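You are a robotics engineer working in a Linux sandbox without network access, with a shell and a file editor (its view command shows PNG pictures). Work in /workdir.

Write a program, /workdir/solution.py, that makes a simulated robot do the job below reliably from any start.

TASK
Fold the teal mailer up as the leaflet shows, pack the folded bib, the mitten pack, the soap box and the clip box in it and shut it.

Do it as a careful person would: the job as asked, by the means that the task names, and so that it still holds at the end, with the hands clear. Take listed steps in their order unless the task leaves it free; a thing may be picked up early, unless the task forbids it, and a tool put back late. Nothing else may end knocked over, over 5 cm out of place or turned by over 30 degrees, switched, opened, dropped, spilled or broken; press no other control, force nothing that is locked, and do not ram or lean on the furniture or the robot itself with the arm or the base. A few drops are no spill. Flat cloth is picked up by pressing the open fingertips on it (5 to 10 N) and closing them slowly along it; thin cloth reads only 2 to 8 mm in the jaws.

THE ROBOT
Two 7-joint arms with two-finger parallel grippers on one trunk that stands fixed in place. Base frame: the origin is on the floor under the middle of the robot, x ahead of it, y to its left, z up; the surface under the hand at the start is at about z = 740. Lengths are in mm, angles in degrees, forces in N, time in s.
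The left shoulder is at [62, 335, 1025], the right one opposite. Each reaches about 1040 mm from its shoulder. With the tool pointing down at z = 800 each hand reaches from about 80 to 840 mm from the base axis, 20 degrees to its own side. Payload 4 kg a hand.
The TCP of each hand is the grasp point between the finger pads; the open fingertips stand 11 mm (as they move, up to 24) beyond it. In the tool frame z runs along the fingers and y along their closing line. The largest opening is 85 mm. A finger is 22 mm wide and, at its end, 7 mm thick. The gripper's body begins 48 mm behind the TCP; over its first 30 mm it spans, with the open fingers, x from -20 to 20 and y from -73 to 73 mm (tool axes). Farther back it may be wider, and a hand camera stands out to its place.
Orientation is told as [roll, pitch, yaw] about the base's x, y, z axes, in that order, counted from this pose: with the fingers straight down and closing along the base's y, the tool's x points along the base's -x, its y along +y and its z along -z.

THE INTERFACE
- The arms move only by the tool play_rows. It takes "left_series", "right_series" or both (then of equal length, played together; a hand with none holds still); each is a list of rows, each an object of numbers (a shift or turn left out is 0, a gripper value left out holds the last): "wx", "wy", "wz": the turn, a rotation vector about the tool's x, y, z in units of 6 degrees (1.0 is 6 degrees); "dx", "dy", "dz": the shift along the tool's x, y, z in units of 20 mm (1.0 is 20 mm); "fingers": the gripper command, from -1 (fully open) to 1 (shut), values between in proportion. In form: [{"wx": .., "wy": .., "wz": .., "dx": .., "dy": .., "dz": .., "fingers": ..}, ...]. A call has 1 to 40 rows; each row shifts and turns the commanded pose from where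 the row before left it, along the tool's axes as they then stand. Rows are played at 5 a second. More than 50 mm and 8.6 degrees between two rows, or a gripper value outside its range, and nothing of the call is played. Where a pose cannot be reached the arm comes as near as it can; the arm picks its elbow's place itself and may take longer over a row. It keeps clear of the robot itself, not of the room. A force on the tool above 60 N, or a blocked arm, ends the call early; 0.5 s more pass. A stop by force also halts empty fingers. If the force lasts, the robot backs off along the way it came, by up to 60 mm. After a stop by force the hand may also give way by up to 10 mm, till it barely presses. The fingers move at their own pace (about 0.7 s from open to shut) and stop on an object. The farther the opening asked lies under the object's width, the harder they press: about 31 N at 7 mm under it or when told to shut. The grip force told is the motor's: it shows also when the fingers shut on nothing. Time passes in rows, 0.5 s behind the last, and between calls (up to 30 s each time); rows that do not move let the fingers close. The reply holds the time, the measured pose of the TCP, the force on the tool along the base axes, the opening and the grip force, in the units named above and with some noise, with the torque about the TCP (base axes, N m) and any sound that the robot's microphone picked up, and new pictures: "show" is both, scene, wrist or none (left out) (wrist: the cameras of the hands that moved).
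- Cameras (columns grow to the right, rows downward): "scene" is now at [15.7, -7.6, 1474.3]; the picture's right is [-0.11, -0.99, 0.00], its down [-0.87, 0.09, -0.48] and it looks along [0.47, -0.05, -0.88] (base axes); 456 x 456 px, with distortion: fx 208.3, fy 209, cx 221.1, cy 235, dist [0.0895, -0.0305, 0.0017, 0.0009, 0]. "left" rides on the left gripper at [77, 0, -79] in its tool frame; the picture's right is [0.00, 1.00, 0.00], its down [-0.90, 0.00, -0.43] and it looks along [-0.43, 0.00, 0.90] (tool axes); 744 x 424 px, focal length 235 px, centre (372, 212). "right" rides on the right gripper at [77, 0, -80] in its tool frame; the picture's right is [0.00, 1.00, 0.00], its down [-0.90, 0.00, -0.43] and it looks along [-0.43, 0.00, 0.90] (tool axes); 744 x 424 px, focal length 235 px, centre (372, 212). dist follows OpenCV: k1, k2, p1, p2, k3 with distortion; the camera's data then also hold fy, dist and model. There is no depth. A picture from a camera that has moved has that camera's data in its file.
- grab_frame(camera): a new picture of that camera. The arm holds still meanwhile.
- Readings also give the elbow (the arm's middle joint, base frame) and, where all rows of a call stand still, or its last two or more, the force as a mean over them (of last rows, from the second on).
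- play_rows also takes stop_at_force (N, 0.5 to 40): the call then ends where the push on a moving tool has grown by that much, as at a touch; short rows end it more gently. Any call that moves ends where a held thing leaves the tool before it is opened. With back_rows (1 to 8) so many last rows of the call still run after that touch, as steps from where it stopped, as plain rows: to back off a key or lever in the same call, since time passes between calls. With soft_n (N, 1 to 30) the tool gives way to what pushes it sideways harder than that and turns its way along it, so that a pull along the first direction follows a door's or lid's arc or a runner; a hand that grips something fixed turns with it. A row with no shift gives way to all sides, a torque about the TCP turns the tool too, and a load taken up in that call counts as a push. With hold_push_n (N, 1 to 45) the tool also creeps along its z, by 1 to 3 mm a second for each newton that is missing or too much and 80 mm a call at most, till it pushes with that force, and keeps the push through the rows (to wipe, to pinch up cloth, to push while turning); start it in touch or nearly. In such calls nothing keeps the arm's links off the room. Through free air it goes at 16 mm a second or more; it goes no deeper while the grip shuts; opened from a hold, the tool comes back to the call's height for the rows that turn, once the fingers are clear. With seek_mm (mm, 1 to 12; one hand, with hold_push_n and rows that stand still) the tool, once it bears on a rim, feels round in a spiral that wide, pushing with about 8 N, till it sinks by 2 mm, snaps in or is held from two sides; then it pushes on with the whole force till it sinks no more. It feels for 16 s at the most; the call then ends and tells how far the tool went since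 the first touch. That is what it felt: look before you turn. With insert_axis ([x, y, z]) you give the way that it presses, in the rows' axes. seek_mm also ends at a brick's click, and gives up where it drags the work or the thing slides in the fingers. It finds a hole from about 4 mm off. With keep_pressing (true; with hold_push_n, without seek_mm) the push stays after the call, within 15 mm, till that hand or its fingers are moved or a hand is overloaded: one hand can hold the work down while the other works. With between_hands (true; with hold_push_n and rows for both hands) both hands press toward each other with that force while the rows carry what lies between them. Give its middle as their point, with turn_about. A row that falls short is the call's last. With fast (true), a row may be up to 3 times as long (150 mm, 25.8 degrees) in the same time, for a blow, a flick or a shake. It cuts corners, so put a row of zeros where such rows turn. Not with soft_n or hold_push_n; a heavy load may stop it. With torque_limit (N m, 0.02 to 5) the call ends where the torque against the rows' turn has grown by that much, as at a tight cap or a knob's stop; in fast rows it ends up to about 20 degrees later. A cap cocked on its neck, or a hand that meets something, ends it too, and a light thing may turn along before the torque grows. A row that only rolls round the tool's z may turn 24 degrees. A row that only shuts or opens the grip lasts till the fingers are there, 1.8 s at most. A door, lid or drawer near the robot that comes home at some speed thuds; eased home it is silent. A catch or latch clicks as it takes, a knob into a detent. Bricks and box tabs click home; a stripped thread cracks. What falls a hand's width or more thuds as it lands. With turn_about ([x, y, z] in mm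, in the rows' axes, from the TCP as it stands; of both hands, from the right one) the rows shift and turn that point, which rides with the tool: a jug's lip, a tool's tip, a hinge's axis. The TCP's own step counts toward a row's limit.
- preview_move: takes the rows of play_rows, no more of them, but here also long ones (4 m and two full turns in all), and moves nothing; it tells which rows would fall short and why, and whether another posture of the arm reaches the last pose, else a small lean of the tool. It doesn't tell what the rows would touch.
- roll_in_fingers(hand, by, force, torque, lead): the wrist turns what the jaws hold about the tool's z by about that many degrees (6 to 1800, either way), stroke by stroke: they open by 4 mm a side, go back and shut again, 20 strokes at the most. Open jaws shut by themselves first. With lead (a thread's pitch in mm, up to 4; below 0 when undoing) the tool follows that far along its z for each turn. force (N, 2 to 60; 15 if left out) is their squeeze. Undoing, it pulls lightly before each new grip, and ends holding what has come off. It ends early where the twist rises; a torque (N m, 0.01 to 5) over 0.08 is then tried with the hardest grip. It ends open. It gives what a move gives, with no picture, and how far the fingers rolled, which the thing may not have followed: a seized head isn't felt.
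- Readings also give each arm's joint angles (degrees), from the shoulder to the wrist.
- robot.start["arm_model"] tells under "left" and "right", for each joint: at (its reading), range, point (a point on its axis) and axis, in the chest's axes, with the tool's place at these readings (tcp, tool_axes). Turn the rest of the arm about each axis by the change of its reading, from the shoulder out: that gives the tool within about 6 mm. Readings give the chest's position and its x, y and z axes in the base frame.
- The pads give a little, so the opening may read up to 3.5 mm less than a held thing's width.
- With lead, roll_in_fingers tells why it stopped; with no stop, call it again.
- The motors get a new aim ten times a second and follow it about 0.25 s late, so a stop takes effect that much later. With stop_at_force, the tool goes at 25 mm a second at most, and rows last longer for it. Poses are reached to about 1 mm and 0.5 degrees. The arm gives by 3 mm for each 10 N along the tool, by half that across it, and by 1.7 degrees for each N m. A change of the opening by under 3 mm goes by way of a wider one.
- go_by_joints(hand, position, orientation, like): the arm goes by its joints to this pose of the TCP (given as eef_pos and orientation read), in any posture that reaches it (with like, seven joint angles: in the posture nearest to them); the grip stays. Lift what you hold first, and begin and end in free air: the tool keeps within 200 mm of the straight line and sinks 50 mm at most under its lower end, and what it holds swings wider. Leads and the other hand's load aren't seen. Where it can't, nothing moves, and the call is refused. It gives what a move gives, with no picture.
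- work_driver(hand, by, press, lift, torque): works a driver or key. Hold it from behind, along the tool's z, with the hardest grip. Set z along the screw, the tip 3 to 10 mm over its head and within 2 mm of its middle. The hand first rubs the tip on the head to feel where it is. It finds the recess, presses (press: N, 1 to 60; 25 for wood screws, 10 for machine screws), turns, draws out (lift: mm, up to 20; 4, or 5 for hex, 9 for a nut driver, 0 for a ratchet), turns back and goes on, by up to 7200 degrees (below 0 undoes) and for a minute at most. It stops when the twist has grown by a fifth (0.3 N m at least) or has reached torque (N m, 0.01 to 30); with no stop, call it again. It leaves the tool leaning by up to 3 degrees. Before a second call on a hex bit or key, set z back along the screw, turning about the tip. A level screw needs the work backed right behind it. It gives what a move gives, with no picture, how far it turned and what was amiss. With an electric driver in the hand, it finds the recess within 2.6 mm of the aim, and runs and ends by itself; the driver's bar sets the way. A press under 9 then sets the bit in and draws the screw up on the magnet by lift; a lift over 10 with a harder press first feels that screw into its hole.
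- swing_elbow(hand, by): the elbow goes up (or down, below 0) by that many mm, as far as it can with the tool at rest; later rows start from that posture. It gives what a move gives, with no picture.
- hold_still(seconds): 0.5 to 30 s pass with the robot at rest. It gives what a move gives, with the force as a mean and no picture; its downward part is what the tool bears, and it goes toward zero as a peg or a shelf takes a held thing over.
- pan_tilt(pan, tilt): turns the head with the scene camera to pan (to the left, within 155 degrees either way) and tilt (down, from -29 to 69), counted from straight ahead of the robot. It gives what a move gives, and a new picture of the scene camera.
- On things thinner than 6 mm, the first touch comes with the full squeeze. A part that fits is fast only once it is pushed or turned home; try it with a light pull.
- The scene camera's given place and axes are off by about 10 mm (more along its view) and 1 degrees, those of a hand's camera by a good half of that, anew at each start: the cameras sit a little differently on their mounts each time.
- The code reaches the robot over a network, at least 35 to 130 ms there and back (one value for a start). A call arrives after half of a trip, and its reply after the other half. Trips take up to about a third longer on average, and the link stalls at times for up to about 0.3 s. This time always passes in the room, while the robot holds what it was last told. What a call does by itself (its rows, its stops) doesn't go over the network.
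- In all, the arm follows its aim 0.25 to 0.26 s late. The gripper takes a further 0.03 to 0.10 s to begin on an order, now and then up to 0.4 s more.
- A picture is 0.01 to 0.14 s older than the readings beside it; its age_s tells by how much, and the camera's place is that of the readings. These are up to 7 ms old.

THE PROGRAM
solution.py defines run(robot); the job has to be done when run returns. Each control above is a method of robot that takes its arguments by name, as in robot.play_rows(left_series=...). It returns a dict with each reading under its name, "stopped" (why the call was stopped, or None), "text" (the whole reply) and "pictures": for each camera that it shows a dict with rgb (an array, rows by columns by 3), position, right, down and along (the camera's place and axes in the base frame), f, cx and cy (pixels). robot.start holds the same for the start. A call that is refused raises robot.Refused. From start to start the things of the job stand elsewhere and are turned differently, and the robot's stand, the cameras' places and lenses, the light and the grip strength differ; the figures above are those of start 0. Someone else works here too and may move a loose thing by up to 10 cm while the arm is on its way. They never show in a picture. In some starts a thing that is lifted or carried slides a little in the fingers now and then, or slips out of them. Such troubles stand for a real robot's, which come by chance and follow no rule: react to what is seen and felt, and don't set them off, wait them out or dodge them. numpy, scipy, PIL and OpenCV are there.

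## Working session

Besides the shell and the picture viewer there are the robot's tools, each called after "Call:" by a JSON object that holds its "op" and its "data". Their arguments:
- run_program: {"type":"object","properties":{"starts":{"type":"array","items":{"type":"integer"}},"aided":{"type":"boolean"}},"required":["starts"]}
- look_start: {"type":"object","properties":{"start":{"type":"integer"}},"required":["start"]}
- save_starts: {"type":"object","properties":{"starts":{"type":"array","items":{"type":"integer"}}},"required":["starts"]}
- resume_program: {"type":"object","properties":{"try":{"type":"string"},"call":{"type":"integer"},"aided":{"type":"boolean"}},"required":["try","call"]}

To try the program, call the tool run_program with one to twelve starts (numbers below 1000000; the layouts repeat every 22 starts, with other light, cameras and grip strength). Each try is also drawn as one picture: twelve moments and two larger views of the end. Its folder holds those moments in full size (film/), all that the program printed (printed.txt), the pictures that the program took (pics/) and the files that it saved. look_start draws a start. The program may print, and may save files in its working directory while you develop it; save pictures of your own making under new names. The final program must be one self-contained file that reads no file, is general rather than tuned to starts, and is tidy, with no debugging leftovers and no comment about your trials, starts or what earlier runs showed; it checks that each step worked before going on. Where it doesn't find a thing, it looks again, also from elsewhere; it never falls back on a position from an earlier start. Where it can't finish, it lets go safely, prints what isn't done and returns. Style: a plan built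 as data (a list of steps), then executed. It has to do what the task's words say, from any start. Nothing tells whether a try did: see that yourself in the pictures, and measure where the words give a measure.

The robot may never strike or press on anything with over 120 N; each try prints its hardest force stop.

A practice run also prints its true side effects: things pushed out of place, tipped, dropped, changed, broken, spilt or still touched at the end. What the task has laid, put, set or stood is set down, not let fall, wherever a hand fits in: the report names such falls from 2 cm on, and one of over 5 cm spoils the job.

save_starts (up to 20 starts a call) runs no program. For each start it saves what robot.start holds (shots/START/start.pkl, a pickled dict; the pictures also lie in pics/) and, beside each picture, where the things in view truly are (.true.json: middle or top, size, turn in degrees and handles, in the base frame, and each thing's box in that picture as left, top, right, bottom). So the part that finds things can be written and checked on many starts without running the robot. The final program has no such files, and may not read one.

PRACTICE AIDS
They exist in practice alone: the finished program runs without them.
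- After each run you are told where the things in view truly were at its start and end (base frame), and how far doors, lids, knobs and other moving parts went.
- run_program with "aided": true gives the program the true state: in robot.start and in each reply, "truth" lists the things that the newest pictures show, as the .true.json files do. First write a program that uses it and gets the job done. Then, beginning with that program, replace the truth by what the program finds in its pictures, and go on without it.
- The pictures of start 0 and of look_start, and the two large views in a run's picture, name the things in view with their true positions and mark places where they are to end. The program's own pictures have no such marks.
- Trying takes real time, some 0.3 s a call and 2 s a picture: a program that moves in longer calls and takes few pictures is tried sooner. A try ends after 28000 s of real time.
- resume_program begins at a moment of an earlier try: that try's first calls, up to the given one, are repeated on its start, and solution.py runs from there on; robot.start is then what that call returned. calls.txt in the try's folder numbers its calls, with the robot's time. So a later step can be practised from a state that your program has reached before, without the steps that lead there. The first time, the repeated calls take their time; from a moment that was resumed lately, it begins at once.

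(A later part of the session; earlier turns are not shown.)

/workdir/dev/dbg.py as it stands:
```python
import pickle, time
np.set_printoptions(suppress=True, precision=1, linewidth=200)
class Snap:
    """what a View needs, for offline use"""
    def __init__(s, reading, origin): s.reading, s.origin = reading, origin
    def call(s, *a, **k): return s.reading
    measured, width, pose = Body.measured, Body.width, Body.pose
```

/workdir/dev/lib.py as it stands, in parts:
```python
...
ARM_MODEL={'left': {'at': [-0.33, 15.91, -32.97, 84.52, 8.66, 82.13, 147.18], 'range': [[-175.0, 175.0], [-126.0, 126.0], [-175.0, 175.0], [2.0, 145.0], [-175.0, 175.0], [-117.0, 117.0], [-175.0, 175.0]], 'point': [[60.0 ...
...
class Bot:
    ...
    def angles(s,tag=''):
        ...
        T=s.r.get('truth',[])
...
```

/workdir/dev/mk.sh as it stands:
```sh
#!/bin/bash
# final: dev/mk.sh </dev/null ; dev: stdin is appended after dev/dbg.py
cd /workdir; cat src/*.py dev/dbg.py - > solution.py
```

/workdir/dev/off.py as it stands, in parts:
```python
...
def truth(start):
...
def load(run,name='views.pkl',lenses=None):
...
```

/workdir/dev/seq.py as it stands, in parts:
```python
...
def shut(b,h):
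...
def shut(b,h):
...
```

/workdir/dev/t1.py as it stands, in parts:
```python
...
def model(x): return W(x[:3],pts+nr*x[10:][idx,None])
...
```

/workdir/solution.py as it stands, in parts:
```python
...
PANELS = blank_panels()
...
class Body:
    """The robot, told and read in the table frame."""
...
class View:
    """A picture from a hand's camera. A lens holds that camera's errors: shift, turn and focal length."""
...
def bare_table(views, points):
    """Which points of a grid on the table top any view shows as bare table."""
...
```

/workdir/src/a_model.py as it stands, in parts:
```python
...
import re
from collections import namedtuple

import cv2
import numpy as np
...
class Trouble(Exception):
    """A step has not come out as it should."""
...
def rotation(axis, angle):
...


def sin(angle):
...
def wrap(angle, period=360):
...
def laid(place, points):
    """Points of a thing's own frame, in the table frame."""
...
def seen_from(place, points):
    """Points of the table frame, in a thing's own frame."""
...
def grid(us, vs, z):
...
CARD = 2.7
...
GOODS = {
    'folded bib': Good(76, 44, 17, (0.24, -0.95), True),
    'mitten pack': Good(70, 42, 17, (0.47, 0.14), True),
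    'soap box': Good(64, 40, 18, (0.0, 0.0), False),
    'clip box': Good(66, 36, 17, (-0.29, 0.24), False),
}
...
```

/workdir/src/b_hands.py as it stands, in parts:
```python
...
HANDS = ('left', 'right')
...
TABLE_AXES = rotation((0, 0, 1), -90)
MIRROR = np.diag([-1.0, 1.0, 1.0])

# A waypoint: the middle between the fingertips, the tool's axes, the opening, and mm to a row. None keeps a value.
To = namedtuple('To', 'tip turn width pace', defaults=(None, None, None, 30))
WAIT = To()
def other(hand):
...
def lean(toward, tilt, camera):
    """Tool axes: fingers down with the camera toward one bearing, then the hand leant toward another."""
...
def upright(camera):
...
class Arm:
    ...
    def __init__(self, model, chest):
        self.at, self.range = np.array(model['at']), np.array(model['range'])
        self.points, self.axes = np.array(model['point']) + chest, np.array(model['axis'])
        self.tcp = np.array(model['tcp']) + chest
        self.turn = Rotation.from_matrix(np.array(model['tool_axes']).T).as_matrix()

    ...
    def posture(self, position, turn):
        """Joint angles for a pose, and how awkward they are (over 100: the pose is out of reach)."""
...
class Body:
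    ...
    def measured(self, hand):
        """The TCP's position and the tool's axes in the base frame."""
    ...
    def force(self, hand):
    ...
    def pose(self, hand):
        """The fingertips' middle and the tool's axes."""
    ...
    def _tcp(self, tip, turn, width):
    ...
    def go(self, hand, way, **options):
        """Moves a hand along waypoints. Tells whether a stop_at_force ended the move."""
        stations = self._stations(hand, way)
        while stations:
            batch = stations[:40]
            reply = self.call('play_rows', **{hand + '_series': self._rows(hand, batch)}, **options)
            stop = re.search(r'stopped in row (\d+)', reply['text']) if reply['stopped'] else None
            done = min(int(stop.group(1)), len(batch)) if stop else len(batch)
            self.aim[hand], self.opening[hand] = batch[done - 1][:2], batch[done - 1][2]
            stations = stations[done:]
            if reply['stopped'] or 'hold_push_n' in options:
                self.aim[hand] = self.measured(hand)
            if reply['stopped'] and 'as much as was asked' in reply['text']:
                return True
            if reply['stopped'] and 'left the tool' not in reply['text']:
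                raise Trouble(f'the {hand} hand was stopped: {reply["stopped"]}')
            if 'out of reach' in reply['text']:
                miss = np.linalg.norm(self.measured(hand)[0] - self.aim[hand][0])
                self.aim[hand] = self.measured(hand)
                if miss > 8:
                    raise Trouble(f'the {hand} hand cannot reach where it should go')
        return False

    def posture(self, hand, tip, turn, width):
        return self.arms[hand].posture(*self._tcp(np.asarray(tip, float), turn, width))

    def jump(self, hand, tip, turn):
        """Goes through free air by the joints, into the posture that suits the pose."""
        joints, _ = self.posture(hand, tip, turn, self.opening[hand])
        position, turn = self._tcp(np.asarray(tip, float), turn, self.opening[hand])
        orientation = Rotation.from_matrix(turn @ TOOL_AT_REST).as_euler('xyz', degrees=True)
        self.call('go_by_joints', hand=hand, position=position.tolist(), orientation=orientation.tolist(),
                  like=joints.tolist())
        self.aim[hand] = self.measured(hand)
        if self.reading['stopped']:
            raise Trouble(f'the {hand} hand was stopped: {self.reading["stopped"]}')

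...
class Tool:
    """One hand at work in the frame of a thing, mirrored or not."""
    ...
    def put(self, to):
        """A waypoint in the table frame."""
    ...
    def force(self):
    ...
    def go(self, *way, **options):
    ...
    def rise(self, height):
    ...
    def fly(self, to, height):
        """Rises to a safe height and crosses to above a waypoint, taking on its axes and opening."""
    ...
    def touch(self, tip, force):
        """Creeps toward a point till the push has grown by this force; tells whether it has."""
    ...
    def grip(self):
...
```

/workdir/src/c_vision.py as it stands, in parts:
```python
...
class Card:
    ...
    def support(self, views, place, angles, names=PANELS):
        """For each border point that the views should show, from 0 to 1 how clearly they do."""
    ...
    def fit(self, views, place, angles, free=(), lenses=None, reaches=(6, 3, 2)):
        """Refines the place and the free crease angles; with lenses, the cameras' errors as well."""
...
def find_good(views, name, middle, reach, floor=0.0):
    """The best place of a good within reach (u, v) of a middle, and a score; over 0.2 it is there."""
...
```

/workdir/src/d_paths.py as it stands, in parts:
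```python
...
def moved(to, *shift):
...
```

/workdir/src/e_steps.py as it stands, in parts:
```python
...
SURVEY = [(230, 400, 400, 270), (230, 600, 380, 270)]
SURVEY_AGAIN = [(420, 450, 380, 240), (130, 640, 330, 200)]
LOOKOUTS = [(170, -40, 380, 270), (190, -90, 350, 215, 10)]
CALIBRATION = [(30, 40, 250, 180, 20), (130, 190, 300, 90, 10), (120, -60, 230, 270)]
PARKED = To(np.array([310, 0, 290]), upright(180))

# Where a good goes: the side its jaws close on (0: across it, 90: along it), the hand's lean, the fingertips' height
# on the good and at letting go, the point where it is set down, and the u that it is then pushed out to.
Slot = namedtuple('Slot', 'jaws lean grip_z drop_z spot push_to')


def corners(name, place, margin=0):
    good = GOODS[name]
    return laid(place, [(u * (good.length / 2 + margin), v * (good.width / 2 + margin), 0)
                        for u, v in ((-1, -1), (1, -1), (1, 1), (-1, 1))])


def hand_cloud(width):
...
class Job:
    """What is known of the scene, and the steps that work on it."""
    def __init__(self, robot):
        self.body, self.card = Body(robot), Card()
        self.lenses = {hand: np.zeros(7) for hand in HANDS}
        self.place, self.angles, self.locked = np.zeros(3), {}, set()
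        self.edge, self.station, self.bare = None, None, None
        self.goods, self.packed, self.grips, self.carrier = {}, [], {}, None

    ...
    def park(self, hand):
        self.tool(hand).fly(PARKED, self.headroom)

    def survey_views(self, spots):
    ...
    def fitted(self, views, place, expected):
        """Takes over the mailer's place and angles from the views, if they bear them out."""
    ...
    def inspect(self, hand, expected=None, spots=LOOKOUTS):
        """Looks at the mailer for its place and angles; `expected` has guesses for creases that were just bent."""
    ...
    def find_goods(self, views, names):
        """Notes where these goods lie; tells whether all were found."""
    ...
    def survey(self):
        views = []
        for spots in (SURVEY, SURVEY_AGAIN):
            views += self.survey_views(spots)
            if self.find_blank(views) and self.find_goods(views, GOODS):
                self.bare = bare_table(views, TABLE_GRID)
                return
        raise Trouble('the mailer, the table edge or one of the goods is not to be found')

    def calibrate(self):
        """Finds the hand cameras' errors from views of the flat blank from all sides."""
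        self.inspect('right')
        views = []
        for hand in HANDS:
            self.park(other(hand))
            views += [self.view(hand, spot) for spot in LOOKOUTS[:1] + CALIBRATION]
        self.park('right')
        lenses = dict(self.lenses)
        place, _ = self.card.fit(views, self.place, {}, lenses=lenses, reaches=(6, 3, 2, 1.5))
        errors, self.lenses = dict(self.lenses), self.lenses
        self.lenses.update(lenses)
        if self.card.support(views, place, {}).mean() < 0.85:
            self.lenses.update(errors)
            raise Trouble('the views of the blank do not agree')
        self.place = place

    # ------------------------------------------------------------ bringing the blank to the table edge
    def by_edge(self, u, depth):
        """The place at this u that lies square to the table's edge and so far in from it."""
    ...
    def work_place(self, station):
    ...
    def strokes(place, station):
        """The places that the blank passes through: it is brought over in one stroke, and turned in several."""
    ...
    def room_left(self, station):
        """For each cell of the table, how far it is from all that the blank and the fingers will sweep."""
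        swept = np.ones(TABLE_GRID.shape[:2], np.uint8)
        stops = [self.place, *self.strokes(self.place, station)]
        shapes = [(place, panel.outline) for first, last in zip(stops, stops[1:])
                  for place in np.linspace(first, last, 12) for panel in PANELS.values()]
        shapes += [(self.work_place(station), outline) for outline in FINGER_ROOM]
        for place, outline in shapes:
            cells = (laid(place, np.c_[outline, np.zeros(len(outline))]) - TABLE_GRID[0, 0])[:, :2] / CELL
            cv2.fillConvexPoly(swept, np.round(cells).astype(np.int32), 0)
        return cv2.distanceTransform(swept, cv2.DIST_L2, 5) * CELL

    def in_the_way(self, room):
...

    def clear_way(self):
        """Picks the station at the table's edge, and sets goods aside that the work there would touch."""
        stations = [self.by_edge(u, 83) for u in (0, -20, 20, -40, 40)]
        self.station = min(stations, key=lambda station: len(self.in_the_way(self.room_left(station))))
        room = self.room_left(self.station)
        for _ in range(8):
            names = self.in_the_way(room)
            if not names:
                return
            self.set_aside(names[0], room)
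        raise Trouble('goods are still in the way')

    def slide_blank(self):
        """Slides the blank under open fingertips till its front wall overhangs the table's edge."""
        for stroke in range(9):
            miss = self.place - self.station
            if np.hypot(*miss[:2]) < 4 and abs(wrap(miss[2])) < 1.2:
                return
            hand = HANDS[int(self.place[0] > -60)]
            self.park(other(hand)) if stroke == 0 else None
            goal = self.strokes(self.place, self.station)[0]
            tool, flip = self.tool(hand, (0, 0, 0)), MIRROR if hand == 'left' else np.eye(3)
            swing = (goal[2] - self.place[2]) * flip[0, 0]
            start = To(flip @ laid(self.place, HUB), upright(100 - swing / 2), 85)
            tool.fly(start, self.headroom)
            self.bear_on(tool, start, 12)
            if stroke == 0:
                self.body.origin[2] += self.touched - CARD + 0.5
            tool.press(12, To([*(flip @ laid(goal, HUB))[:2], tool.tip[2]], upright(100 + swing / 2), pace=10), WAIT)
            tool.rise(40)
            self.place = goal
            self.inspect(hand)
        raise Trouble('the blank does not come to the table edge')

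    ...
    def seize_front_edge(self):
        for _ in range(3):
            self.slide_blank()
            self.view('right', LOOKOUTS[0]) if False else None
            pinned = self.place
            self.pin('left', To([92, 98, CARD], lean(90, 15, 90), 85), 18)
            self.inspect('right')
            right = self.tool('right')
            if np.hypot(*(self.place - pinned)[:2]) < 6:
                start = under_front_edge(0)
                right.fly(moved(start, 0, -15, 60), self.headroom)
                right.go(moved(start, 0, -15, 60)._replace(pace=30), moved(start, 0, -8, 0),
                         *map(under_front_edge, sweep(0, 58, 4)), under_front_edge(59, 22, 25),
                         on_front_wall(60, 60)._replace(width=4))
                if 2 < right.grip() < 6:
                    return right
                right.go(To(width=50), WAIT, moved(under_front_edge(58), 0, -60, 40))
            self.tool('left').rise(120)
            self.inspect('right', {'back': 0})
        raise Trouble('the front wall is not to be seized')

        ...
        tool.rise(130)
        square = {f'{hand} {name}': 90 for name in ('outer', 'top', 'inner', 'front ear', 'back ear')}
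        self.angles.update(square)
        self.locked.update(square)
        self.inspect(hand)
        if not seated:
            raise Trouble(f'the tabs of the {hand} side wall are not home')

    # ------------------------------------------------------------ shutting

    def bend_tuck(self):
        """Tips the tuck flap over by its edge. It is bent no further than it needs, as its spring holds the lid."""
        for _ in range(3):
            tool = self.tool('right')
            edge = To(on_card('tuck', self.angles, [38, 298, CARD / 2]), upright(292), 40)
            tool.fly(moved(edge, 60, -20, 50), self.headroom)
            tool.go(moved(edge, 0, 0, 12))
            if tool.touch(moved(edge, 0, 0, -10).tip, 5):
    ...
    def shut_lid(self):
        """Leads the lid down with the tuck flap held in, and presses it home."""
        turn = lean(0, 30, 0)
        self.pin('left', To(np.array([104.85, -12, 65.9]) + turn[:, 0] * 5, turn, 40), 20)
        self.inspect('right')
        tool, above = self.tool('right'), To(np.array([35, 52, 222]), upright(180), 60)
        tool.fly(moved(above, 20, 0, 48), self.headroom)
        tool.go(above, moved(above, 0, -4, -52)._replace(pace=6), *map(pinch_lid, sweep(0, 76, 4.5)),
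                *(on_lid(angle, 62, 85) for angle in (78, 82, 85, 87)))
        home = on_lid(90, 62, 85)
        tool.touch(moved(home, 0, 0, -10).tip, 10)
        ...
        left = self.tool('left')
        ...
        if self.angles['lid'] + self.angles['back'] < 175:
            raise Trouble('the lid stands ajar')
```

```bash
cd /workdir; python - <<'E'
p='src/e_steps.py'; s=open(p).read()
s=s.replace('''PARKED = To(np.array([310, 0, 290]), upright(180))
''','''OVERHEAD = (0, -70, 300, 270)
PARKED = To(np.array([310, 0, 290]), upright(180))
HUB = np.array([0, 60, CARD])
FINGER_ROOM = [np.array([(-u, near), (u, near), (u, far), (-u, far)])
               for u, near, far in ((275, -70, 10), (205, 0, 140))]
LANE = 270
CELL = 4.0
TABLE_GRID = grid(np.arange(-760, 760, CELL), np.arange(150, 1000, CELL), 0)
SEEN = 0.15
''')
s=s.replace('''# Where a good goes: the side its jaws close on (0: across it, 90: along it), the hand's lean, the fingertips' height
# on the good and at letting go, the point where it is set down, and the u that it is then pushed out to.
Slot = namedtuple('Slot', 'jaws lean grip_z drop_z spot push_to')
''','''# How a good goes in: the jaws close across it (0) or along it (90), with the hand at one of some leans and the
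# fingertips so high on it. It is set down at a spot, so far over the floor as the fingers need to clear the goods
# beside it, and pushed on to its place, where the gripper would not fit.
Slot = namedtuple('Slot', 'jaws leans grip_z spot gap place')
SLOTS = {
    'folded bib': Slot(0, (10, 20), 6.5, (-26, 3), 0, (-59, 3)),
    'mitten pack': Slot(0, (10, 20), 6.5, (26, 3), 0, (60, 3)),
    'soap box': Slot(90, (18,), 8, (1, 27), 13.5, (1, 27)),
    'clip box': Slot(90, (0, 10), 8, (1, -20), 12, (1, -20)),
}
Grasp = namedtuple('Grasp', 'hand jaws lean to')
''')
s=s.replace("self.edge, self.station, self.bare = None, None, None","self.edge, self.station, self.bare, self.room = None, None, None, None")
s=s.replace('''        room = self.room_left(self.station)
        for _ in range(8):
            names = self.in_the_way(room)
            if not names:
                return
            self.set_aside(names[0], room)
''','''        self.room = self.room_left(self.station)
        for _ in range(8):
            names = self.in_the_way(self.room)
            if not names:
                return
            self.set_aside(names[0])
''')
s=s.replace("""            self.view('right', LOOKOUTS[0]) if False else None
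""","")
s=s.replace("""            self.park(other(hand)) if stroke == 0 else None
""","""            self.park(other(hand))
""")
s=s.replace('''        self.tool(hand).fly(PARKED, self.headroom)
''','''        if np.linalg.norm(self.tool(hand).tip - PARKED.tip) > 80:
            self.tool(hand).fly(PARKED, self.headroom)
''')
s=s.replace('''        lenses = dict(self.lenses)
        place, _ = self.card.fit(views, self.place, {}, lenses=lenses, reaches=(6, 3, 2, 1.5))
        errors, self.lenses = dict(self.lenses), self.lenses
        self.lenses.update(lenses)
        if self.card.support(views, place, {}).mean() < 0.85:
            self.lenses.update(errors)
            raise Trouble('the views of the blank do not agree')
        self.place = place
''','''        self.place, _ = self.card.fit(views, self.place, {}, lenses=self.lenses, reaches=(6, 3, 2, 1.5))
        if self.card.support(views, self.place, {}).mean() < 0.8:
            raise Trouble('the views of the blank do not agree')
''')
s=s.replace('''    # ------------------------------------------------------------ shutting
''','''    # ------------------------------------------------------------ the goods

    def blocked(self, to, name):
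        """Whether a hand at this waypoint would touch another good or the mailer."""
        blocks = [(place, GOODS[good].length / 2, GOODS[good].width / 2, GOODS[good].height)
                  for good, place in self.goods.items() if good != name]
        if self.locked:
            blocks += [(self.place, 110, 66, 66), ((*laid(self.place, [0, 60, 0])[:2], self.place[2]), 150, 18, 240)]
        cloud = to.tip + hand_cloud(to.width) @ to.turn.T
        return any((abs(seen_from(place, cloud)) < np.add(sizes, 3)).all(1).any() for place, *sizes in blocks)

    def grasp_at(self, name, hand, jaws, tilt, bearing):
        good, place = GOODS[name], self.goods[name]
        bearing = place[2] + jaws + 180 * round((bearing - place[2] - jaws) / 180)
        return Grasp(hand, jaws, tilt, To(np.r_[place[:2], max(SLOTS[name].grip_z, 3.5 + 11 * abs(sin(tilt)))],
                                          lean(bearing, tilt, bearing),
                                          min(85, 16 + (good.length if jaws else good.width))))

    def grasp(self, name, all_jaws, leans):
        """The first of these grasps that is free and in easy reach, or None."""
        hand = HANDS[int(seen_from(self.place, [*self.goods[name][:2], 0])[0] > 0)]
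        easy = 150 if hand == 'right' else 30
        for tilt, jaws, bearing in product(leans, all_jaws, (easy, easy + 180)):
            grasp = self.grasp_at(name, hand, jaws, tilt, bearing)
            tip, turn, width, _ = grasp.to
            if not self.blocked(grasp.to, name) and self.body.reaches(
                    hand, [*self.lane_to(hand, tip - 80 * turn[:, 2]), tip], turn, width):
                return grasp
        return None

    def lane_to(self, hand, point):
        """A way to a point from beside the mailer, round its lid."""
        side, (u, v, z) = 1 if hand == 'right' else -1, seen_from(self.place, point)
        return list(laid(self.place, [(side * LANE, -30, z), (side * max(LANE, side * u), v, z), (u, v, z)]))

    def look_for(self, name):
        """Finds a good again that is not where it was."""
        for hand in HANDS:
            self.retire(hand)
        views = []
        for spots in (SURVEY, SURVEY_AGAIN):
            views += self.survey_views(spots)
            if self.find_goods(views, [name]):
                return
        raise Trouble(f'the {name} is not to be found')

    def retire(self, hand):
        """Brings a hand back beside the mailer, if it is out behind it."""
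        tool = Tool(self.body, hand)
        if self.tool(hand).tip[1] > 40:
            tool.go(*map(To, self.lane_to(hand, [*tool.tip[:2], max(tool.tip[2], 80)])[::-1]))

    def holds(self, grasp, name):
        return abs(self.body.width(grasp.hand) - (GOODS[name].length if grasp.jaws else GOODS[name].width)) < 6

    def pick(self, name, all_jaws, leans):
        """Lifts a good and brings it beside the mailer. Gives the grasp, or None if no such grasp is to be had."""
        for _ in range(8):
            grasp = self.grasp(name, all_jaws, leans)
            if grasp is None:
                return None
            self.park(other(grasp.hand))
            self.retire(grasp.hand)
            tool, (tip, turn, _, _) = Tool(self.body, grasp.hand), grasp.to
            lane = self.lane_to(grasp.hand, tip - 80 * turn[:, 2])
            tool.fly(To(lane[0], turn, 85), 150 if abs(self.tool(grasp.hand).tip[0]) > 200 else self.headroom)
            tool.go(*map(To, lane))
            known = self.goods[name]
            place, score = find_good([self.view(grasp.hand)], name, known, np.array([125, 125]))
            if score < SEEN:
                self.look_for(name)
                continue
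            self.goods[name] = place
            if np.hypot(*(place - known)[:2]) > 12 or abs(wrap(place[2] - known[2], 180)) > 10:
                continue
            grasp = self.grasp_at(name, *grasp[:3], np.degrees(np.arctan2(turn[1, 0], turn[0, 0])))
            tool.go(moved(grasp.to, *-30 * turn[:, 2]))
            if not tool.go(grasp.to._replace(pace=5), stop_at_force=6):
                tool.grip()
            self.carrier = grasp.hand
            tool.go(To(tool.tip - 45 * turn[:, 2], pace=10))
            if self.holds(grasp, name):
                tool.go(*(To(point, pace=20) for point in self.lane_to(grasp.hand, tool.tip)[1::-1]))
            if self.holds(grasp, name):
                return grasp
            self.carrier = None
        raise Trouble(f'the {name} is not to be picked up')

    def set_down(self, tool, tip):
        tool.go(To(np.add(tip, [0, 0, 25]), pace=20))
        tool.go(To(tip, pace=4), stop_at_force=4)
        tool.go(To(width=min(85, tool.width + 9)), WAIT, WAIT, WAIT, To(tool.tip + [0, 0, 25], pace=8))
        self.carrier = None

    def free_spot(self, hand, name):
        side = 1 if hand == 'right' else -1
        free = np.minimum(self.room, cv2.distanceTransform(self.bare.astype(np.uint8), cv2.DIST_L2, 5) * CELL)
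        for good, place in self.goods.items():
            if good != name:
                free = np.minimum(free, np.linalg.norm(TABLE_GRID[..., :2] - place[:2], axis=-1) - 55)
        away = np.linalg.norm(TABLE_GRID - laid(self.station, [side * 340, 90, 0]), axis=-1)
        best = np.unravel_index(np.argmax(np.where(away < 200, np.minimum(free, 62) - 0.04 * away, -99)), free.shape)
        if free[best] < 40:
            raise Trouble(f'there is no room to set the {name} aside')
        return TABLE_GRID[best]

    def set_aside(self, name):
        """Puts a good down at a free spot, turned so that it is easy to pack from there."""
        grasp = self.pick(name, (0, 90), (0, 12, -12, 24, -24))
        if grasp is None:
            raise Trouble(f'the {name} is out of reach')
        tool, spot = Tool(self.body, grasp.hand), self.free_spot(grasp.hand, name)
        bearing = 90 if grasp.jaws != SLOTS[name].jaws else 180 * (grasp.hand == 'right')
        tool.go(*self.body.glide(grasp.hand, spot + [0, 0, 50], lean(bearing, grasp.lean, bearing)))
        if self.holds(grasp, name):
            self.set_down(tool, spot + [0, 0, grasp.to.tip[2]])
            self.goods[name] = np.r_[spot[:2], bearing - grasp.jaws]
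        else:
            self.carrier = None
            self.look_for(name)

    def in_mailer(self, hand, name):
        """Looks into the mailer for a good; gives its place in the mailer's frame, or None."""
        view = self.view(hand, OVERHEAD)
        self.fitted([view], self.place, {})
        place, score = find_good([view], name, self.place, np.array([95, 60]), CARD)
        if score < SEEN:
            return None
        self.goods[name] = place
        return np.r_[seen_from(self.place, [*place[:2], 0])[:2], place[2] - self.place[2]]

    def pack(self, name):
        slot = SLOTS[name]
        for _ in range(5):
            grasp = self.pick(name, [slot.jaws], slot.leans)
            if grasp is None:
                self.set_aside(name)
                continue
            hand, tool = grasp.hand, Tool(self.body, grasp.hand)
            beside = Tool(self.body, hand, self.place).put(To([*seen_from(self.place, tool.tip)[:2], 100],
                                                              lean(270, grasp.lean, 270)))
            tool.go(*self.body.glide(hand, beside.tip, beside.turn))
            if self.holds(grasp, name):
                self.inspect(hand, spots=[None])
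                tool = Tool(self.body, hand, self.place)
                tool.go(To([slot.spot[0], -10, 100], lean(270, grasp.lean, 270), pace=20), To([*slot.spot, 90]))
            if self.holds(grasp, name):
                self.set_down(tool, [*slot.spot, CARD + grasp.to.tip[2] + slot.gap])
                tool.go(To([slot.spot[0], -10, 110]))
            self.carrier = None
            place = self.in_mailer(hand, name)
            if place is not None:
                return self.settle(hand, name, place)
            self.look_for(name)
        raise Trouble(f'the {name} does not get into the mailer')

    def settle(self, hand, name, place):
        """Pushes a good out to its side of the mailer, and checks that it leaves room for the lid's flaps."""
        goal = SLOTS[name].place[0]
        side = np.sign(goal)
        for _ in range(3):
            if place is None or SLOTS[name].spot == SLOTS[name].place or (goal - place[0]) * side < 2.5:
                break
            tool, v = Tool(self.body, hand, self.place), np.clip(place[1], -20, 12)
            start = side * (min(side * corners(name, place)[:, 0]) - 12)
            end = goal - side * (GOODS[name].width / 2 + 7)
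            tool.go(To([start, v, 110], lean(270, 10, 270), 0), To([start, v, 30]))
            if not tool.go(To([start, v, CARD + 6], pace=5), stop_at_force=5):
                tool.go(To([end, v, CARD + 6], pace=4), WAIT, To([end - 6 * side, v, CARD + 6]))
            tool.rise(110)
            place = self.in_mailer(hand, name)
        if place is None or (abs(corners(name, place)[:, :2] - [0, 4]) > [88, 55]).any():
            raise Trouble(f'the {name} does not lie right in the mailer')
        self.packed.append(name)
        self.park(hand)

    # ------------------------------------------------------------ shutting
''')
s=s.replace('''            raise Trouble('the lid stands ajar')

''','''            raise Trouble('the lid stands ajar')

    # ------------------------------------------------------------ ending

    def clear_hands(self):
        """Sets down what is carried, lets go of the mailer and takes both hands up and away."""
        if self.carrier:
            tool = Tool(self.body, self.carrier)
            tool.touch([*tool.tip[:2], 6], 4)
            self.set_down(tool, tool.tip)
        for hand in HANDS:
            self.tool(hand).go(To(width=max(36, self.body.width(hand))), WAIT, WAIT)
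        for hand in HANDS:
            self.tool(hand).rise(200)
            self.park(hand)

''')
open(p,'w').write(s)

p='src/a_model.py'; s=open(p).read()
s=s.replace("from collections import namedtuple\n","from collections import namedtuple\nfrom itertools import product\n")
open(p,'w').write(s)

p='src/b_hands.py'; s=open(p).read()
s=s.replace('''                if miss > 8:
                    raise Trouble(f'the {hand} hand cannot reach where it should go')
        return False
''','''                if miss > 8:
                    raise Trouble(f'the {hand} hand cannot reach where it should go')
        if np.linalg.norm(self.measured(hand)[0] - self.aim[hand][0]) > 2 + np.linalg.norm(self.force(hand)) / 1.2:
            self.aim[hand] = self.measured(hand)
        return False
''')
s=s.replace('''    def jump(self, hand, tip, turn):
''','''    def reaches(self, hand, tips, turn, width):
        """Whether the hand can go through these points with its axes kept, and some play to spare."""
        rolls = []
        for tip in tips[::-1]:
            position, axes = self._tcp(np.asarray(tip, float), turn, width)
            if np.linalg.norm(position - WRIST * axes[:, 2] - self.arms[hand].shoulder) > LONGEST_REACH:
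                return False
            joints, cost = self.arms[hand].posture(position, axes)
            rolls.append(joints[6])
            if cost > 10 or np.ptp(rolls) > 120:
                return False
        return True

    def glide(self, hand, tip, turn):
        """Waypoints of a straight move that rolls the wrist the way round that its range allows."""
        (start, axes), arm = self.pose(hand), self.arms[hand]
        roll = self.posture(hand, tip, turn, self.opening[hand])[0][6] - self.reading[hand + '_joint angles'][6]
        roll *= arm.axes[6] @ arm.turn[:, 2]
        swing = Rotation.from_matrix(axes.T @ turn @ rotation((0, 0, 1), -roll)).as_rotvec()
        return [To(start + share * (tip - start),
                   axes @ Rotation.from_rotvec(share * swing).as_matrix() @ rotation((0, 0, 1), share * roll), pace=20)
                for share in (0.25, 0.5, 0.75, 1)]

    def jump(self, hand, tip, turn):
''')
s=s.replace('''        self.tcp = np.array(model['tcp']) + chest
''','''        self.shoulder, self.tcp = self.points[1], np.array(model['tcp']) + chest
''')
s=s.replace('''MIRROR = np.diag([-1.0, 1.0, 1.0])
''','''MIRROR = np.diag([-1.0, 1.0, 1.0])
WRIST = 309
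LONGEST_REACH = 712
''')
open(p,'w').write(s)
E
cat > src/f_plan.py <<'E'
# ---------------------------------------------------------------- the plan

PLAN = [
    ('find the mailer and the goods', Job.survey),
    ('set aside goods that lie in the way', Job.clear_way),
    ('slide the blank to the table edge', Job.slide_blank),
    ('calibrate the hand cameras', Job.calibrate),
    ('crease the front and back walls', Job.crease_walls),
    ('stand the back wall up', Job.stand_back_wall),
    ('stand the front wall up', Job.hold_front, 'right', 75),
    ('fold the left back ear in', Job.bend, 'left', 'back ear'),
    ('fold the left front ear in', Job.bend, 'left', 'front ear'),
    ('pass the front wall to the left hand', Job.hand_over, 'left'),
    ('fold the right back ear in', Job.bend, 'right', 'back ear'),
    ('fold the right front ear in', Job.bend, 'right', 'front ear'),
    ('raise the right side wall', Job.raise_side, 'right'),
    ('pass the front wall to the right hand', Job.hand_over, 'right'),
    ('raise the left side wall', Job.raise_side, 'left'),
    ('roll the left side wall in', Job.roll_side, 'left'),
    ('pass the front wall to the left hand', Job.hand_over, 'left'),
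    ('roll the right side wall in', Job.roll_side, 'right'),
    ('let go of the front wall', Job.let_go, 'left'),
    *((f'pack the {name}', Job.pack, name) for name in SLOTS),
    ('hold the front wall', Job.hold_front, 'right', 55),
    ('fold the left wing in', Job.bend, 'left', 'wing'),
    ('let go of the front wall', Job.let_go, 'right'),
    ('hold the front wall', Job.hold_front, 'left', 60),
    ('fold the right wing in', Job.bend, 'right', 'wing'),
    ('bend the tuck flap', Job.bend_tuck),
    ('let go of the front wall', Job.let_go, 'left'),
    ('shut the lid', Job.shut_lid),
]


def run(robot):
    job = Job(robot)
    for index, (what, step, *arguments) in enumerate(PLAN):
        try:
            step(job, *arguments)
        except Trouble as trouble:
            print(f'Could not {what}: {trouble}.')
            print('Not done:', '; '.join(entry[0] for entry in PLAN[index:]))
            break
    else:
        print('The mailer is folded, packed and shut.')
    try:
        job.clear_hands()
    except Trouble as trouble:
        print(f'Could not take the hands clear: {trouble}.')
E
grep -n '^ARM_MODEL' dev/lib.py | cut -c1-1500; cat runs/044_start7/calls.txt
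```

```text
5:ARM_MODEL={'left': {'at': [-0.33, 15.91, -32.97, 84.52, 8.66, 82.13, 147.18], 'range': [[-175.0, 175.0], [-126.0, 126.0], [-175.0, 175.0], [2.0, 145.0], [-175.0, 175.0], [-117.0, 117.0], [-175.0, 175.0]], 'point': [[60.0, 330.0, -128.4], [60.0, 335.4, 0.0], [117.6, 342.1, 202.3], [171.9, 337.0, 405.6], [342.1, 219.7, 378.0], [430.2, 162.7, 363.5], [430.1, 162.6, 196.0]], 'axis': [[0.0, 0.0, -1.0], [-0.0057, 1.0, 0.0], [0.2741, 0.0016, 0.9617], [0.5186, 0.8419, -0.1492], [0.8324, -0.537, -0.137], [0.5421, 0.8403, 0.0], [0.0, 0.0001, -1.0]], 'slides': [False, False, False, False, False, False, False], 'tcp': [430.1, 162.6, 54.0], 'tool_axes': [[-1.0, 0.0001, 0.0], [0.0001, 1.0, 0.0001], [0.0, 0.0001, -1.0]]}, 'right': {'at': [-28.29, 29.45, -64.08, 83.18, 26.46, 83.59, 144.27], 'range': [[-175.0, 175.0], [-126.0, 126.0], [-175.0, 175.0], [2.0, 145.0], [-175.0, 175.0], [-117.0, 117.0], [-175.0, 175.0]], 'point': [[60.0, -330.0, -128.4], [57.5, -334.7, 0.0], [145.5, -389.4, 183.2], [233.5, -433.6, 369.2], [398.7, -308.0, 349.1], [484.2, -246.4, 337.5], [484.4, -246.2, 170.0]], 'axis': [[0.0, 0.0, 1.0], [0.474, 0.8805, 0.0], [-0.4329, 0.233, -0.8708], [-0.4825, 0.7561, 0.4422], [-0.8075, -0.5796, 0.11], [-0.5832, 0.8123, -0.0008], [-0.0018, -0.0003, 1.0]], 'slides': [False, False, False, False, False, False, False], 'tcp': [484.6, -246.2, 28.0], 'tool_axes': [[-1.0, 0.0011, -0.0018], [0.0011, 1.0, 0.0003], [0.0018, 0.0003, -1.0]]}}
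1 2.3 s go_by_joints
2 5.0 s go_by_joints
3 5.0 s grab_frame
4 5.1 s grab_frame
5 8.2 s go_by_joints
6 11.3 s go_by_joints
7 11.4 s grab_frame
8 11.5 s grab_frame
```

```bash
cd /workdir; { cat <<'E'
import pickle, time, sys, traceback
np.set_printoptions(suppress=True, precision=1, linewidth=200)
E
grep '^ARM_MODEL' dev/lib.py
cat <<'E'
class Snap:
    """what a View needs, for offline use"""
    def __init__(s, reading, origin): s.reading, s.origin = reading, origin
    def call(s, *a, **k): return s.reading
    measured, width, pose = Body.measured, Body.width, Body.pose
DEV = dict(n=0, last=0, job=None, log=None, shots=[], truth={})
def log(*a):
    if DEV['log']: print(*a, file=DEV['log'], flush=True)
def ab(n):
    n = n.replace('wall top', 'top').replace('lid wing', 'wing').replace(' wall', '').replace(' flap', '')
    return n
def short(n): return ''.join(w[0] for w in n.split()).upper() if ' ' in n else n[:2].capitalize()
def tplace(t):
    c = t.get('centre') or t.get('middle'); return np.array([-c[1], c[0], wrap(t['yaw'] + 90)])
def instrument():
    call, fitted, view_init = Body.call, Job.fitted, View.__init__
    def logged(s, control, **a):
        try: r = call(s, control, **a)
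        finally: DEV['n'] += 1
        if control != 'grab_frame':
            DEV['last'] = DEV['n']; job = DEV['job']
            h = a.get('hand') or ('left' if 'left_series' in a else 'right')
            if control != 'hold_still' and job:
                t = job.tool(h)
                extra = ' | '.join(l for l in r['text'].split('\n') if not re.match(r'(left_|right_|time_s|chest|head|left joints|right joints)', l))[:160]
                log(f"{DEV['n']} {r['time_s']:.0f}s {control[:4]} {h[0]} tip{t.tip} F{t.force} w{t.width} j7 {r[h+'_joint angles'][6]:.0f} oF{job.tool(other(h)).force} {extra}")
        else:
            DEV['truth'] = {t['name']: t for t in r.get('truth', [])}
            job = DEV['job']
            keep = {k: v for k, v in r.items() if k != 'pictures'}; keep['pictures'] = {a['camera']: r['pictures'][a['camera']]}
            pickle.dump(dict(hand=a['camera'], reading=keep, origin=s.origin, place=job.place, angles=dict(job.angles), locked=set(job.locked), lenses=dict(job.lenses), goods=dict(job.goods)), open(f"v{DEV['n']:03d}.pkl", 'wb'))
        return r
    def logfit(s, views, place, expected):
        t0 = time.time(); ok = fitted(s, views, place, expected); T = DEV['truth']
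        sup = s.card.support(views, s.place, s.angles)
        true = {ab(n[12:]): t['now'] for n, t in T.items() if 'now' in t}
        text = ' '.join(f"{short(n)}={s.angles.get(n,0):.0f}" + (f"/{true[n]:.0f}" if n in true else '') for n in PANELS
                        if (n in s.angles and n not in s.locked) or (n in true and abs(true[n] - s.angles.get(n, 0)) > 4))
        err = s.place - tplace(T['teal mailer']) if 'teal mailer' in T else ''
        log(f"   {DEV['n']} FIT {ok} sup {sup.mean() if len(sup) else 0:.2f}/{len(sup)} {s.place} err{err} t{T.get('teal mailer',{}).get('tilt','')} {text} ({time.time()-t0:.1f}s)")
        return ok
    Body.call, Job.fitted = logged, logfit
    global find_good
    fg = find_good
    def logfind(views, name, *a):
        place, score = fg(views, name, *a); T = DEV['truth']
        err = ''
        if name in T and place is not None: err = place - tplace(T[name]); err[2] = wrap(err[2], 180)
        log(f"   {DEV['n']} GOOD {name} {place} {score:.2f} err{err}"); return place, score
    find_good = logfind
def dev_run(robot, last=None, state=None, plan=None):
    DEV['log'] = open('log.txt', 'w'); instrument(); t0 = time.time()
    robot.start.setdefault('arm_model', ARM_MODEL)
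    job = Job(robot); first = 0
    if state:
        d = pickle.load(open(state, 'rb')); first = d['index']; DEV['n'] = DEV['last'] = d['last']
        job.__dict__.update(d['job']); job.body.__dict__.update(d['body'])
        job.grips = {h: To(*g) for h, g in job.grips.items()}
    DEV['job'] = job; plan = plan or PLAN
    for index, (what, step, *arguments) in list(enumerate(plan))[first:last]:
        J = {k: v for k, v in job.__dict__.items() if k not in ('body', 'card')}; J['grips'] = {h: tuple(g) for h, g in job.grips.items()}
        pickle.dump(dict(index=index, last=DEV['last'], job=J, body={k: getattr(job.body, k) for k in ('origin', 'aim', 'opening')}), open(f's{index:02d}.pkl', 'wb'))
        log(f"STEP {index} {what} call {DEV['last']} real {time.time()-t0:.0f}s")
        try: step(job, *arguments)
        except Trouble as e:
            log('TROUBLE', e); print(index, what, 'TROUBLE', e); break
        except Exception:
            log(traceback.format_exc()); print(index, what, traceback.format_exc()[-600:]); break
    else:
        print('done', f'{time.time()-t0:.0f}s')
        if last is None and plan is PLAN: job.clear_hands()
E
} > dev/dbg.py
sed -i '/^def tplace/,+1d' dev/off.py
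cat > dev/go.sh <<'E'
#!/bin/bash
# dev/go.sh [LAST] | dev/go.sh RUN STEP [LAST]  (prints the call to resume from)
cd /workdir
if [ $# -le 1 ]; then echo "def run(robot): dev_run(robot, ${1:-None})" | dev/mk.sh
else d=$(ls -d runs/$1* | head -1); f=$(printf "%s/s%02d.pkl" $d $2)
python - <<P | dev/mk.sh
import base64,zlib
print("def run(robot):\n    import base64,zlib\n    open('in.pkl','wb').write(zlib.decompress(base64.b64decode(%r)))\n    dev_run(robot, ${3:-None}, 'in.pkl')" % base64.b64encode(zlib.compress(open("$f",'rb').read())))
P
echo $d; grep "^STEP $2 " $d/log.txt; fi
python -c "
import runpy; runpy.run_path('solution.py')"
E
chmod +x dev/go.sh; dev/go.sh 7
cat > /tmp/t.py <<'E'
exec(open('/workdir/dev/off.py').read())
V,L=load('044'); L['left'][:]=[6.7,2,-18,-.5,.4,-.4,.8]; L['right'][:]=[1.3,2.1,-.4,.2,-.2,-.1,-2.1]
b=bare_table(V,TABLE_GRID); Image.fromarray((b[::-1]*255).astype('u1')).resize((760,426)).save('/workdir/pics/a.png')
class R: start=pickle.load(open('/workdir/shots/7/start.pkl','rb'))
for s in range(22):
    if s==3: continue
    T=truth(s); j=Job(R); j.place=tplace(T['teal mailer']); j.goods={n:tplace(T[n]) for n in GOODS}
    out=[]
    for e in (390,440):
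        j.edge=np.array([0,e,0.]); out.append([len(j.in_the_way(j.room_left(j.by_edge(u,83)))) for u in (0,-20,20,-40,40)])
    j.place=np.array([0,510,0.]); j.locked={'x'}; t0=time.time()
    g=[j.grasp(n,[SLOTS[n].jaws],SLOTS[n].leans) for n in GOODS]
    h=[j.grasp(n,(0,90),(0,12,-12,24,-24)) for n in GOODS]
    print(s,out,[x and x.lean for x in g],[x and (x.jaws,x.lean) for x in h],round(time.time()-t0,1))
E
python /tmp/t.py
```

```text
0 [[2, 2, 1, 2, 1], [2, 2, 1, 2, 1]] [10, 10, 18, 0] [(0, 12), (0, 0), (0, 0), (0, 0)] 1.8
1 [[1, 1, 1, 0, 1], [1, 1, 1, 1, 1]] [10, 10, 18, 0] [(0, 12), (0, 0), (0, 0), (0, 0)] 1.9
2 [[1, 1, 1, 1, 1], [1, 1, 1, 1, 1]] [10, 10, 18, 0] [(0, 12), (0, 0), (90, 12), (0, 0)] 2.3
4 [[0, 0, 0, 0, 0], [0, 0, 0, 0, 0]] [None, 10, 18, 0] [(90, 12), (0, 0), (0, 0), (0, 0)] 0.7
5 [[1, 1, 1, 1, 1], [1, 1, 1, 1, 1]] [10, 10, 18, 0] [(0, 12), (0, 0), (90, 0), (0, 0)] 1.2
6 [[2, 2, 2, 2, 2], [2, 3, 2, 2, 2]] [10, 10, 18, None] [(0, 0), (0, 0), (0, 0), (90, 12)] 1.2
7 [[1, 1, 0, 1, 0], [1, 1, 1, 1, 1]] [20, 10, 18, 0] [(0, -12), (0, 0), (0, 0), (0, 0)] 0.9
8 [[1, 0, 1, 1, 1], [1, 0, 1, 1, 1]] [10, None, 18, 0] [(0, 0), (90, 12), (0, 0), (0, 0)] 0.9
9 [[1, 1, 1, 1, 1], [1, 1, 2, 1, 2]] [10, 20, None, 10] [(0, 0), (0, 0), (0, 0), (0, 12)] 1.2
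10 [[1, 1, 0, 2, 0], [1, 1, 0, 2, 0]] [10, 10, 18, 0] [(0, 0), (0, 0), (0, 0), (0, 0)] 0.6
11 [[1, 1, 1, 1, 2], [1, 1, 2, 1, 2]] [10, 10, 18, 0] [(0, 0), (0, 0), (0, 0), (0, 0)] 1.4
12 [[2, 2, 2, 2, 2], [2, 2, 2, 2, 2]] [10, 10, None, None] [(0, 0), (0, 0), (0, 0), None] 1.2
13 [[0, 1, 1, 1, 1], [1, 2, 1, 1, 1]] [10, 10, 18, 0] [(0, 0), (0, 0), (0, 0), (0, 0)] 1.0
14 [[0, 0, 1, 0, 1], [0, 0, 1, 0, 2]] [10, 10, 18, 0] [(0, 0), (0, 0), (0, 0), (0, 0)] 1.5
15 [[0, 1, 0, 1, 0], [0, 1, 0, 1, 0]] [10, 10, 18, None] [(0, 0), (0, 0), (0, 0), (0, 12)] 2.5
16 [[1, 2, 1, 2, 1], [1, 2, 1, 2, 1]] [10, 10, 18, 0] [(0, 0), (0, 0), (0, 0), (0, 0)] 1.0
17 [[2, 2, 2, 2, 2], [2, 2, 2, 2, 2]] [20, 10, 18, 0] [(0, 24), (0, 0), (0, 0), (0, 0)] 2.1
18 [[2, 2, 2, 2, 3], [2, 2, 2, 2, 3]] [10, 10, 18, 0] [(0, 0), (0, 0), (0, 0), (0, 0)] 1.5
19 [[1, 0, 2, 0, 2], [1, 1, 2, 1, 2]] [10, 10, 18, 0] [(0, 0), (0, 0), (0, 0), (0, 0)] 1.2
20 [[0, 0, 0, 1, 1], [0, 0, 0, 1, 1]] [10, 10, 18, 0] [(0, 0), (0, 0), (0, 0), (0, 0)] 1.8
21 [[2, 2, 1, 2, 1], [2, 2, 1, 2, 1]] [10, 10, 18, 0] [(0, 0), (0, 0), (0, 0), (0, 0)] 1.4
```

View /workdir/pics/a.png

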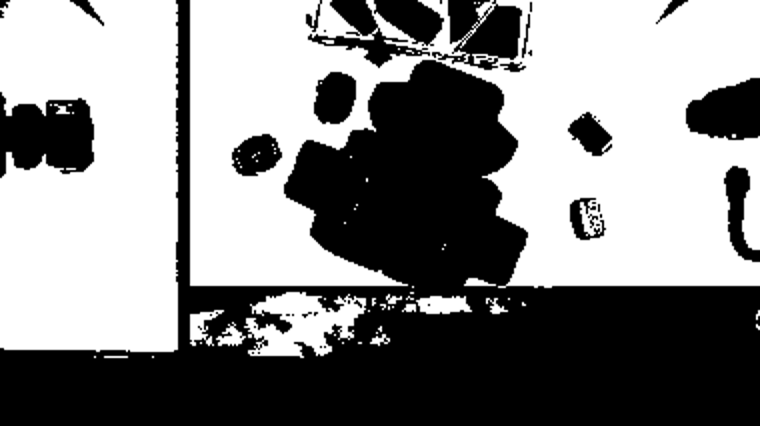

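```bash
cd /workdir; python - <<'E'
p='src/e_steps.py'; s=open(p).read()
s=s.replace("                self.bare = bare_table(views, TABLE_GRID)\n","                self.bare = self.table_top(views)\n")
s=s.replace('''    def calibrate(self):
''','''    def table_top(self, views):
        """The cells of the mailer's table that hold nothing but the mailer and the goods."""
        ours = covered([(self.place, panel.outline) for panel in PANELS.values()]
                       + [(place, outline_of(name)) for name, place in self.goods.items()])
        top = bare_table(views, TABLE_GRID) | (distance_to(ours) < 24)
        top &= seen_from(self.edge, TABLE_GRID)[..., 1] > 0
        labels = cv2.connectedComponents(cv2.medianBlur(top.astype(np.uint8), 3), connectivity=4)[1]
        return labels == np.median(labels[ours & top])

    def calibrate(self):
''')
s=s.replace('''def corners(name, place, margin=0):
    good = GOODS[name]
    return laid(place, [(u * (good.length / 2 + margin), v * (good.width / 2 + margin), 0)
                        for u, v in ((-1, -1), (1, -1), (1, 1), (-1, 1))])
''','''def outline_of(name):
    return np.array([(-1, -1), (1, -1), (1, 1), (-1, 1)]) * GOODS[name][:2] / 2


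def corners(name, place):
    return laid(place, np.c_[outline_of(name), np.zeros(4)])


def covered(shapes):
    """The cells of the table under some convex outlines, each at its place."""
    cells = np.zeros(TABLE_GRID.shape[:2], np.uint8)
    for place, outline in shapes:
        points = laid(place, np.c_[outline, np.zeros(len(outline))]) - TABLE_GRID[0, 0]
        cv2.fillConvexPoly(cells, np.round(points[:, :2] / CELL).astype(np.int32), 1)
    return cells > 0


def distance_to(cells):
    return cv2.distanceTransform((~cells).astype(np.uint8), cv2.DIST_L2, 5) * CELL
''')
a=s.index("        swept = np.ones(TABLE_GRID"); b=s.index("    def clear_way")
s=s[:a]+'''        stops = [self.place, *self.strokes(self.place, station)]
        return distance_to(covered([(place, panel.outline) for first, last in zip(stops, stops[1:])
                                    for place in np.linspace(first, last, 12) for panel in PANELS.values()]
                                   + [(self.work_place(station), outline) for outline in FINGER_ROOM]))

    def in_the_way(self, room):
        return [name for name, place in self.goods.items() if (room[covered([(place, outline_of(name))])] < 10).any()]

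'''+s[b:]
s=s.replace("np.minimum(self.room, cv2.distanceTransform(self.bare.astype(np.uint8), cv2.DIST_L2, 5) * CELL)","np.minimum(self.room, distance_to(~self.bare))")
open(p,'w').write(s)
E
dev/go.sh 7
```

```text
(no output)
```

Call:
{"op": "run_program", "data": {"starts": [7], "aided": true}}

```text
start 7: the program ran to its end; ended at 353 s after 105 calls; force stops 0; side effects: none; picture: runs/045_start7/film.png
truly, at the start (base frame, mm): teal mailer middle [571.0, -49.0, 741.0], turned -113.0 degrees; folded bib middle [800.0, 93.0, 748.0], turned -18.0 degrees; teal mailer inside top [575.0, -51.0, 743.0], turned -113.0 degrees; mitten pack middle [685.0, 249.0, 748.0], turned -63.0 degrees; soap box middle [561.0, -410.0, 749.0], turned 12.0 degrees; clip box middle [728.0, -416.0, 748.0], turned 45.0 degrees; teal mailer right inner wall middle [492.0, -238.0, 741.0], turned to 0.0 degrees (shut 90.0, open 0.0); teal mailer right wall top middle [506.0, -206.0, 741.0], turned to 0.0 degrees (shut 90.0, open 0.0); teal mailer right outer wall middle [519.0, -174.0, 741.0], turned to -0.0 degrees (shut 90.0, open 0.0); teal mailer left front ear middle [536.0, 103.0, 741.0], turned to -0.0 degrees (shut 90.0, open 0.0); teal mailer right front ear middle [439.0, -131.0, 741.0], turned to -0.0 degrees (shut 90.0, open 0.0); teal mailer front wall middle [486.0, -14.0, 741.0], turned to 0.0 degrees (shut 90.0, open 0.0); teal mailer right back ear middle [606.0, -201.0, 741.0], turned to 0.0 degrees (shut 90.0, open 0.0); teal mailer left outer wall middle [623.0, 75.0, 741.0], turned to -0.0 degrees (shut 90.0, open 0.0); teal mailer left wall top middle [637.0, 108.0, 741.0], turned to 0.0 degrees (shut 90.0, open 0.0); teal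 mailer left inner wall middle [650.0, 139.0, 741.0], turned to 0.0 degrees (shut 90.0, open 0.0)
truly, at the end (base frame, mm): teal mailer middle [511.0, 11.0, 741.0], turned -99.0 degrees; folded bib middle [589.0, 322.0, 748.0], turned -90.0 degrees; teal mailer inside top [515.0, 10.0, 743.0], turned -99.0 degrees; mitten pack middle [685.0, 249.0, 748.0], turned -63.0 degrees; soap box middle [561.0, -410.0, 749.0], turned 12.0 degrees; clip box middle [728.0, -416.0, 748.0], turned 45.0 degrees; teal mailer right wall top middle [486.0, -157.0, 742.0], turned to 0.0 degrees (shut 90.0, open 0.0); teal mailer right back ear middle [582.0, -129.0, 742.0], turned to 0.4 degrees (shut 90.0, open 0.0); teal mailer right inner wall middle [480.0, -191.0, 742.0], turned to 0.0 degrees (shut 90.0, open 0.0); teal mailer right outer wall middle [491.0, -123.0, 742.0], turned to 0.1 degrees (shut 90.0, open 0.0); teal mailer left inner wall middle [542.0, 212.0, 742.0], turned to -0.0 degrees (shut 90.0, open 0.0); teal mailer right lid wing middle [675.0, -131.0, 742.0], turned to 0.3 degrees (shut 90.0, open 0.0); teal mailer right front ear middle [402.0, -101.0, 742.0], turned to 0.0 degrees (shut 90.0, open 0.0); teal mailer left wall top middle [537.0, 179.0, 742.0], turned to -0.0 degrees (shut 90.0, open 0.0); teal mailer back wall middle [602.0, -3.0, 741.0], turned to 0.0 degrees (shut 90.0, open 0.0); teal mailer left outer wall middle [532.0, 144.0, 742.0], turned to 0.0 degrees (shut 90.0, open 0.0)
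truly, parts that move: teal mailer right inner wall turns from 90 (shut) to 0 (open) degrees: 0 at the start, 0 to 0 on the way, 0 at the end; teal mailer right wall top turns from 90 (shut) to 0 (open) degrees: 0 at the start, 0 to 0 on the way, 0 at the end; teal mailer right outer wall turns from 90 (shut) to 0 (open) degrees: -0 at the start, -0 to 0.2 on the way, 0.1 at the end; teal mailer left front ear turns from 90 (shut) to 0 (open) degrees: -0 at the start, -0 to -0 on the way, 0 at the end; teal mailer right front ear turns from 90 (shut) to 0 (open) degrees: -0 at the start, -0 to -0 on the way, 0 at the end; teal mailer front wall turns from 90 (shut) to 0 (open) degrees: 0 at the start, 0 to 0.1 on the way, 0.1 at the end; teal mailer right back ear turns from 90 (shut) to 0 (open) degrees: 0 at the start, 0 to 0.4 on the way, 0.4 at the end; teal mailer left outer wall turns from 90 (shut) to 0 (open) degrees: -0 at the start, -0 to 0.1 on the way, 0 at the end
2 slide the blank to the table edge TROUBLE the blank does not come to the table edge
```

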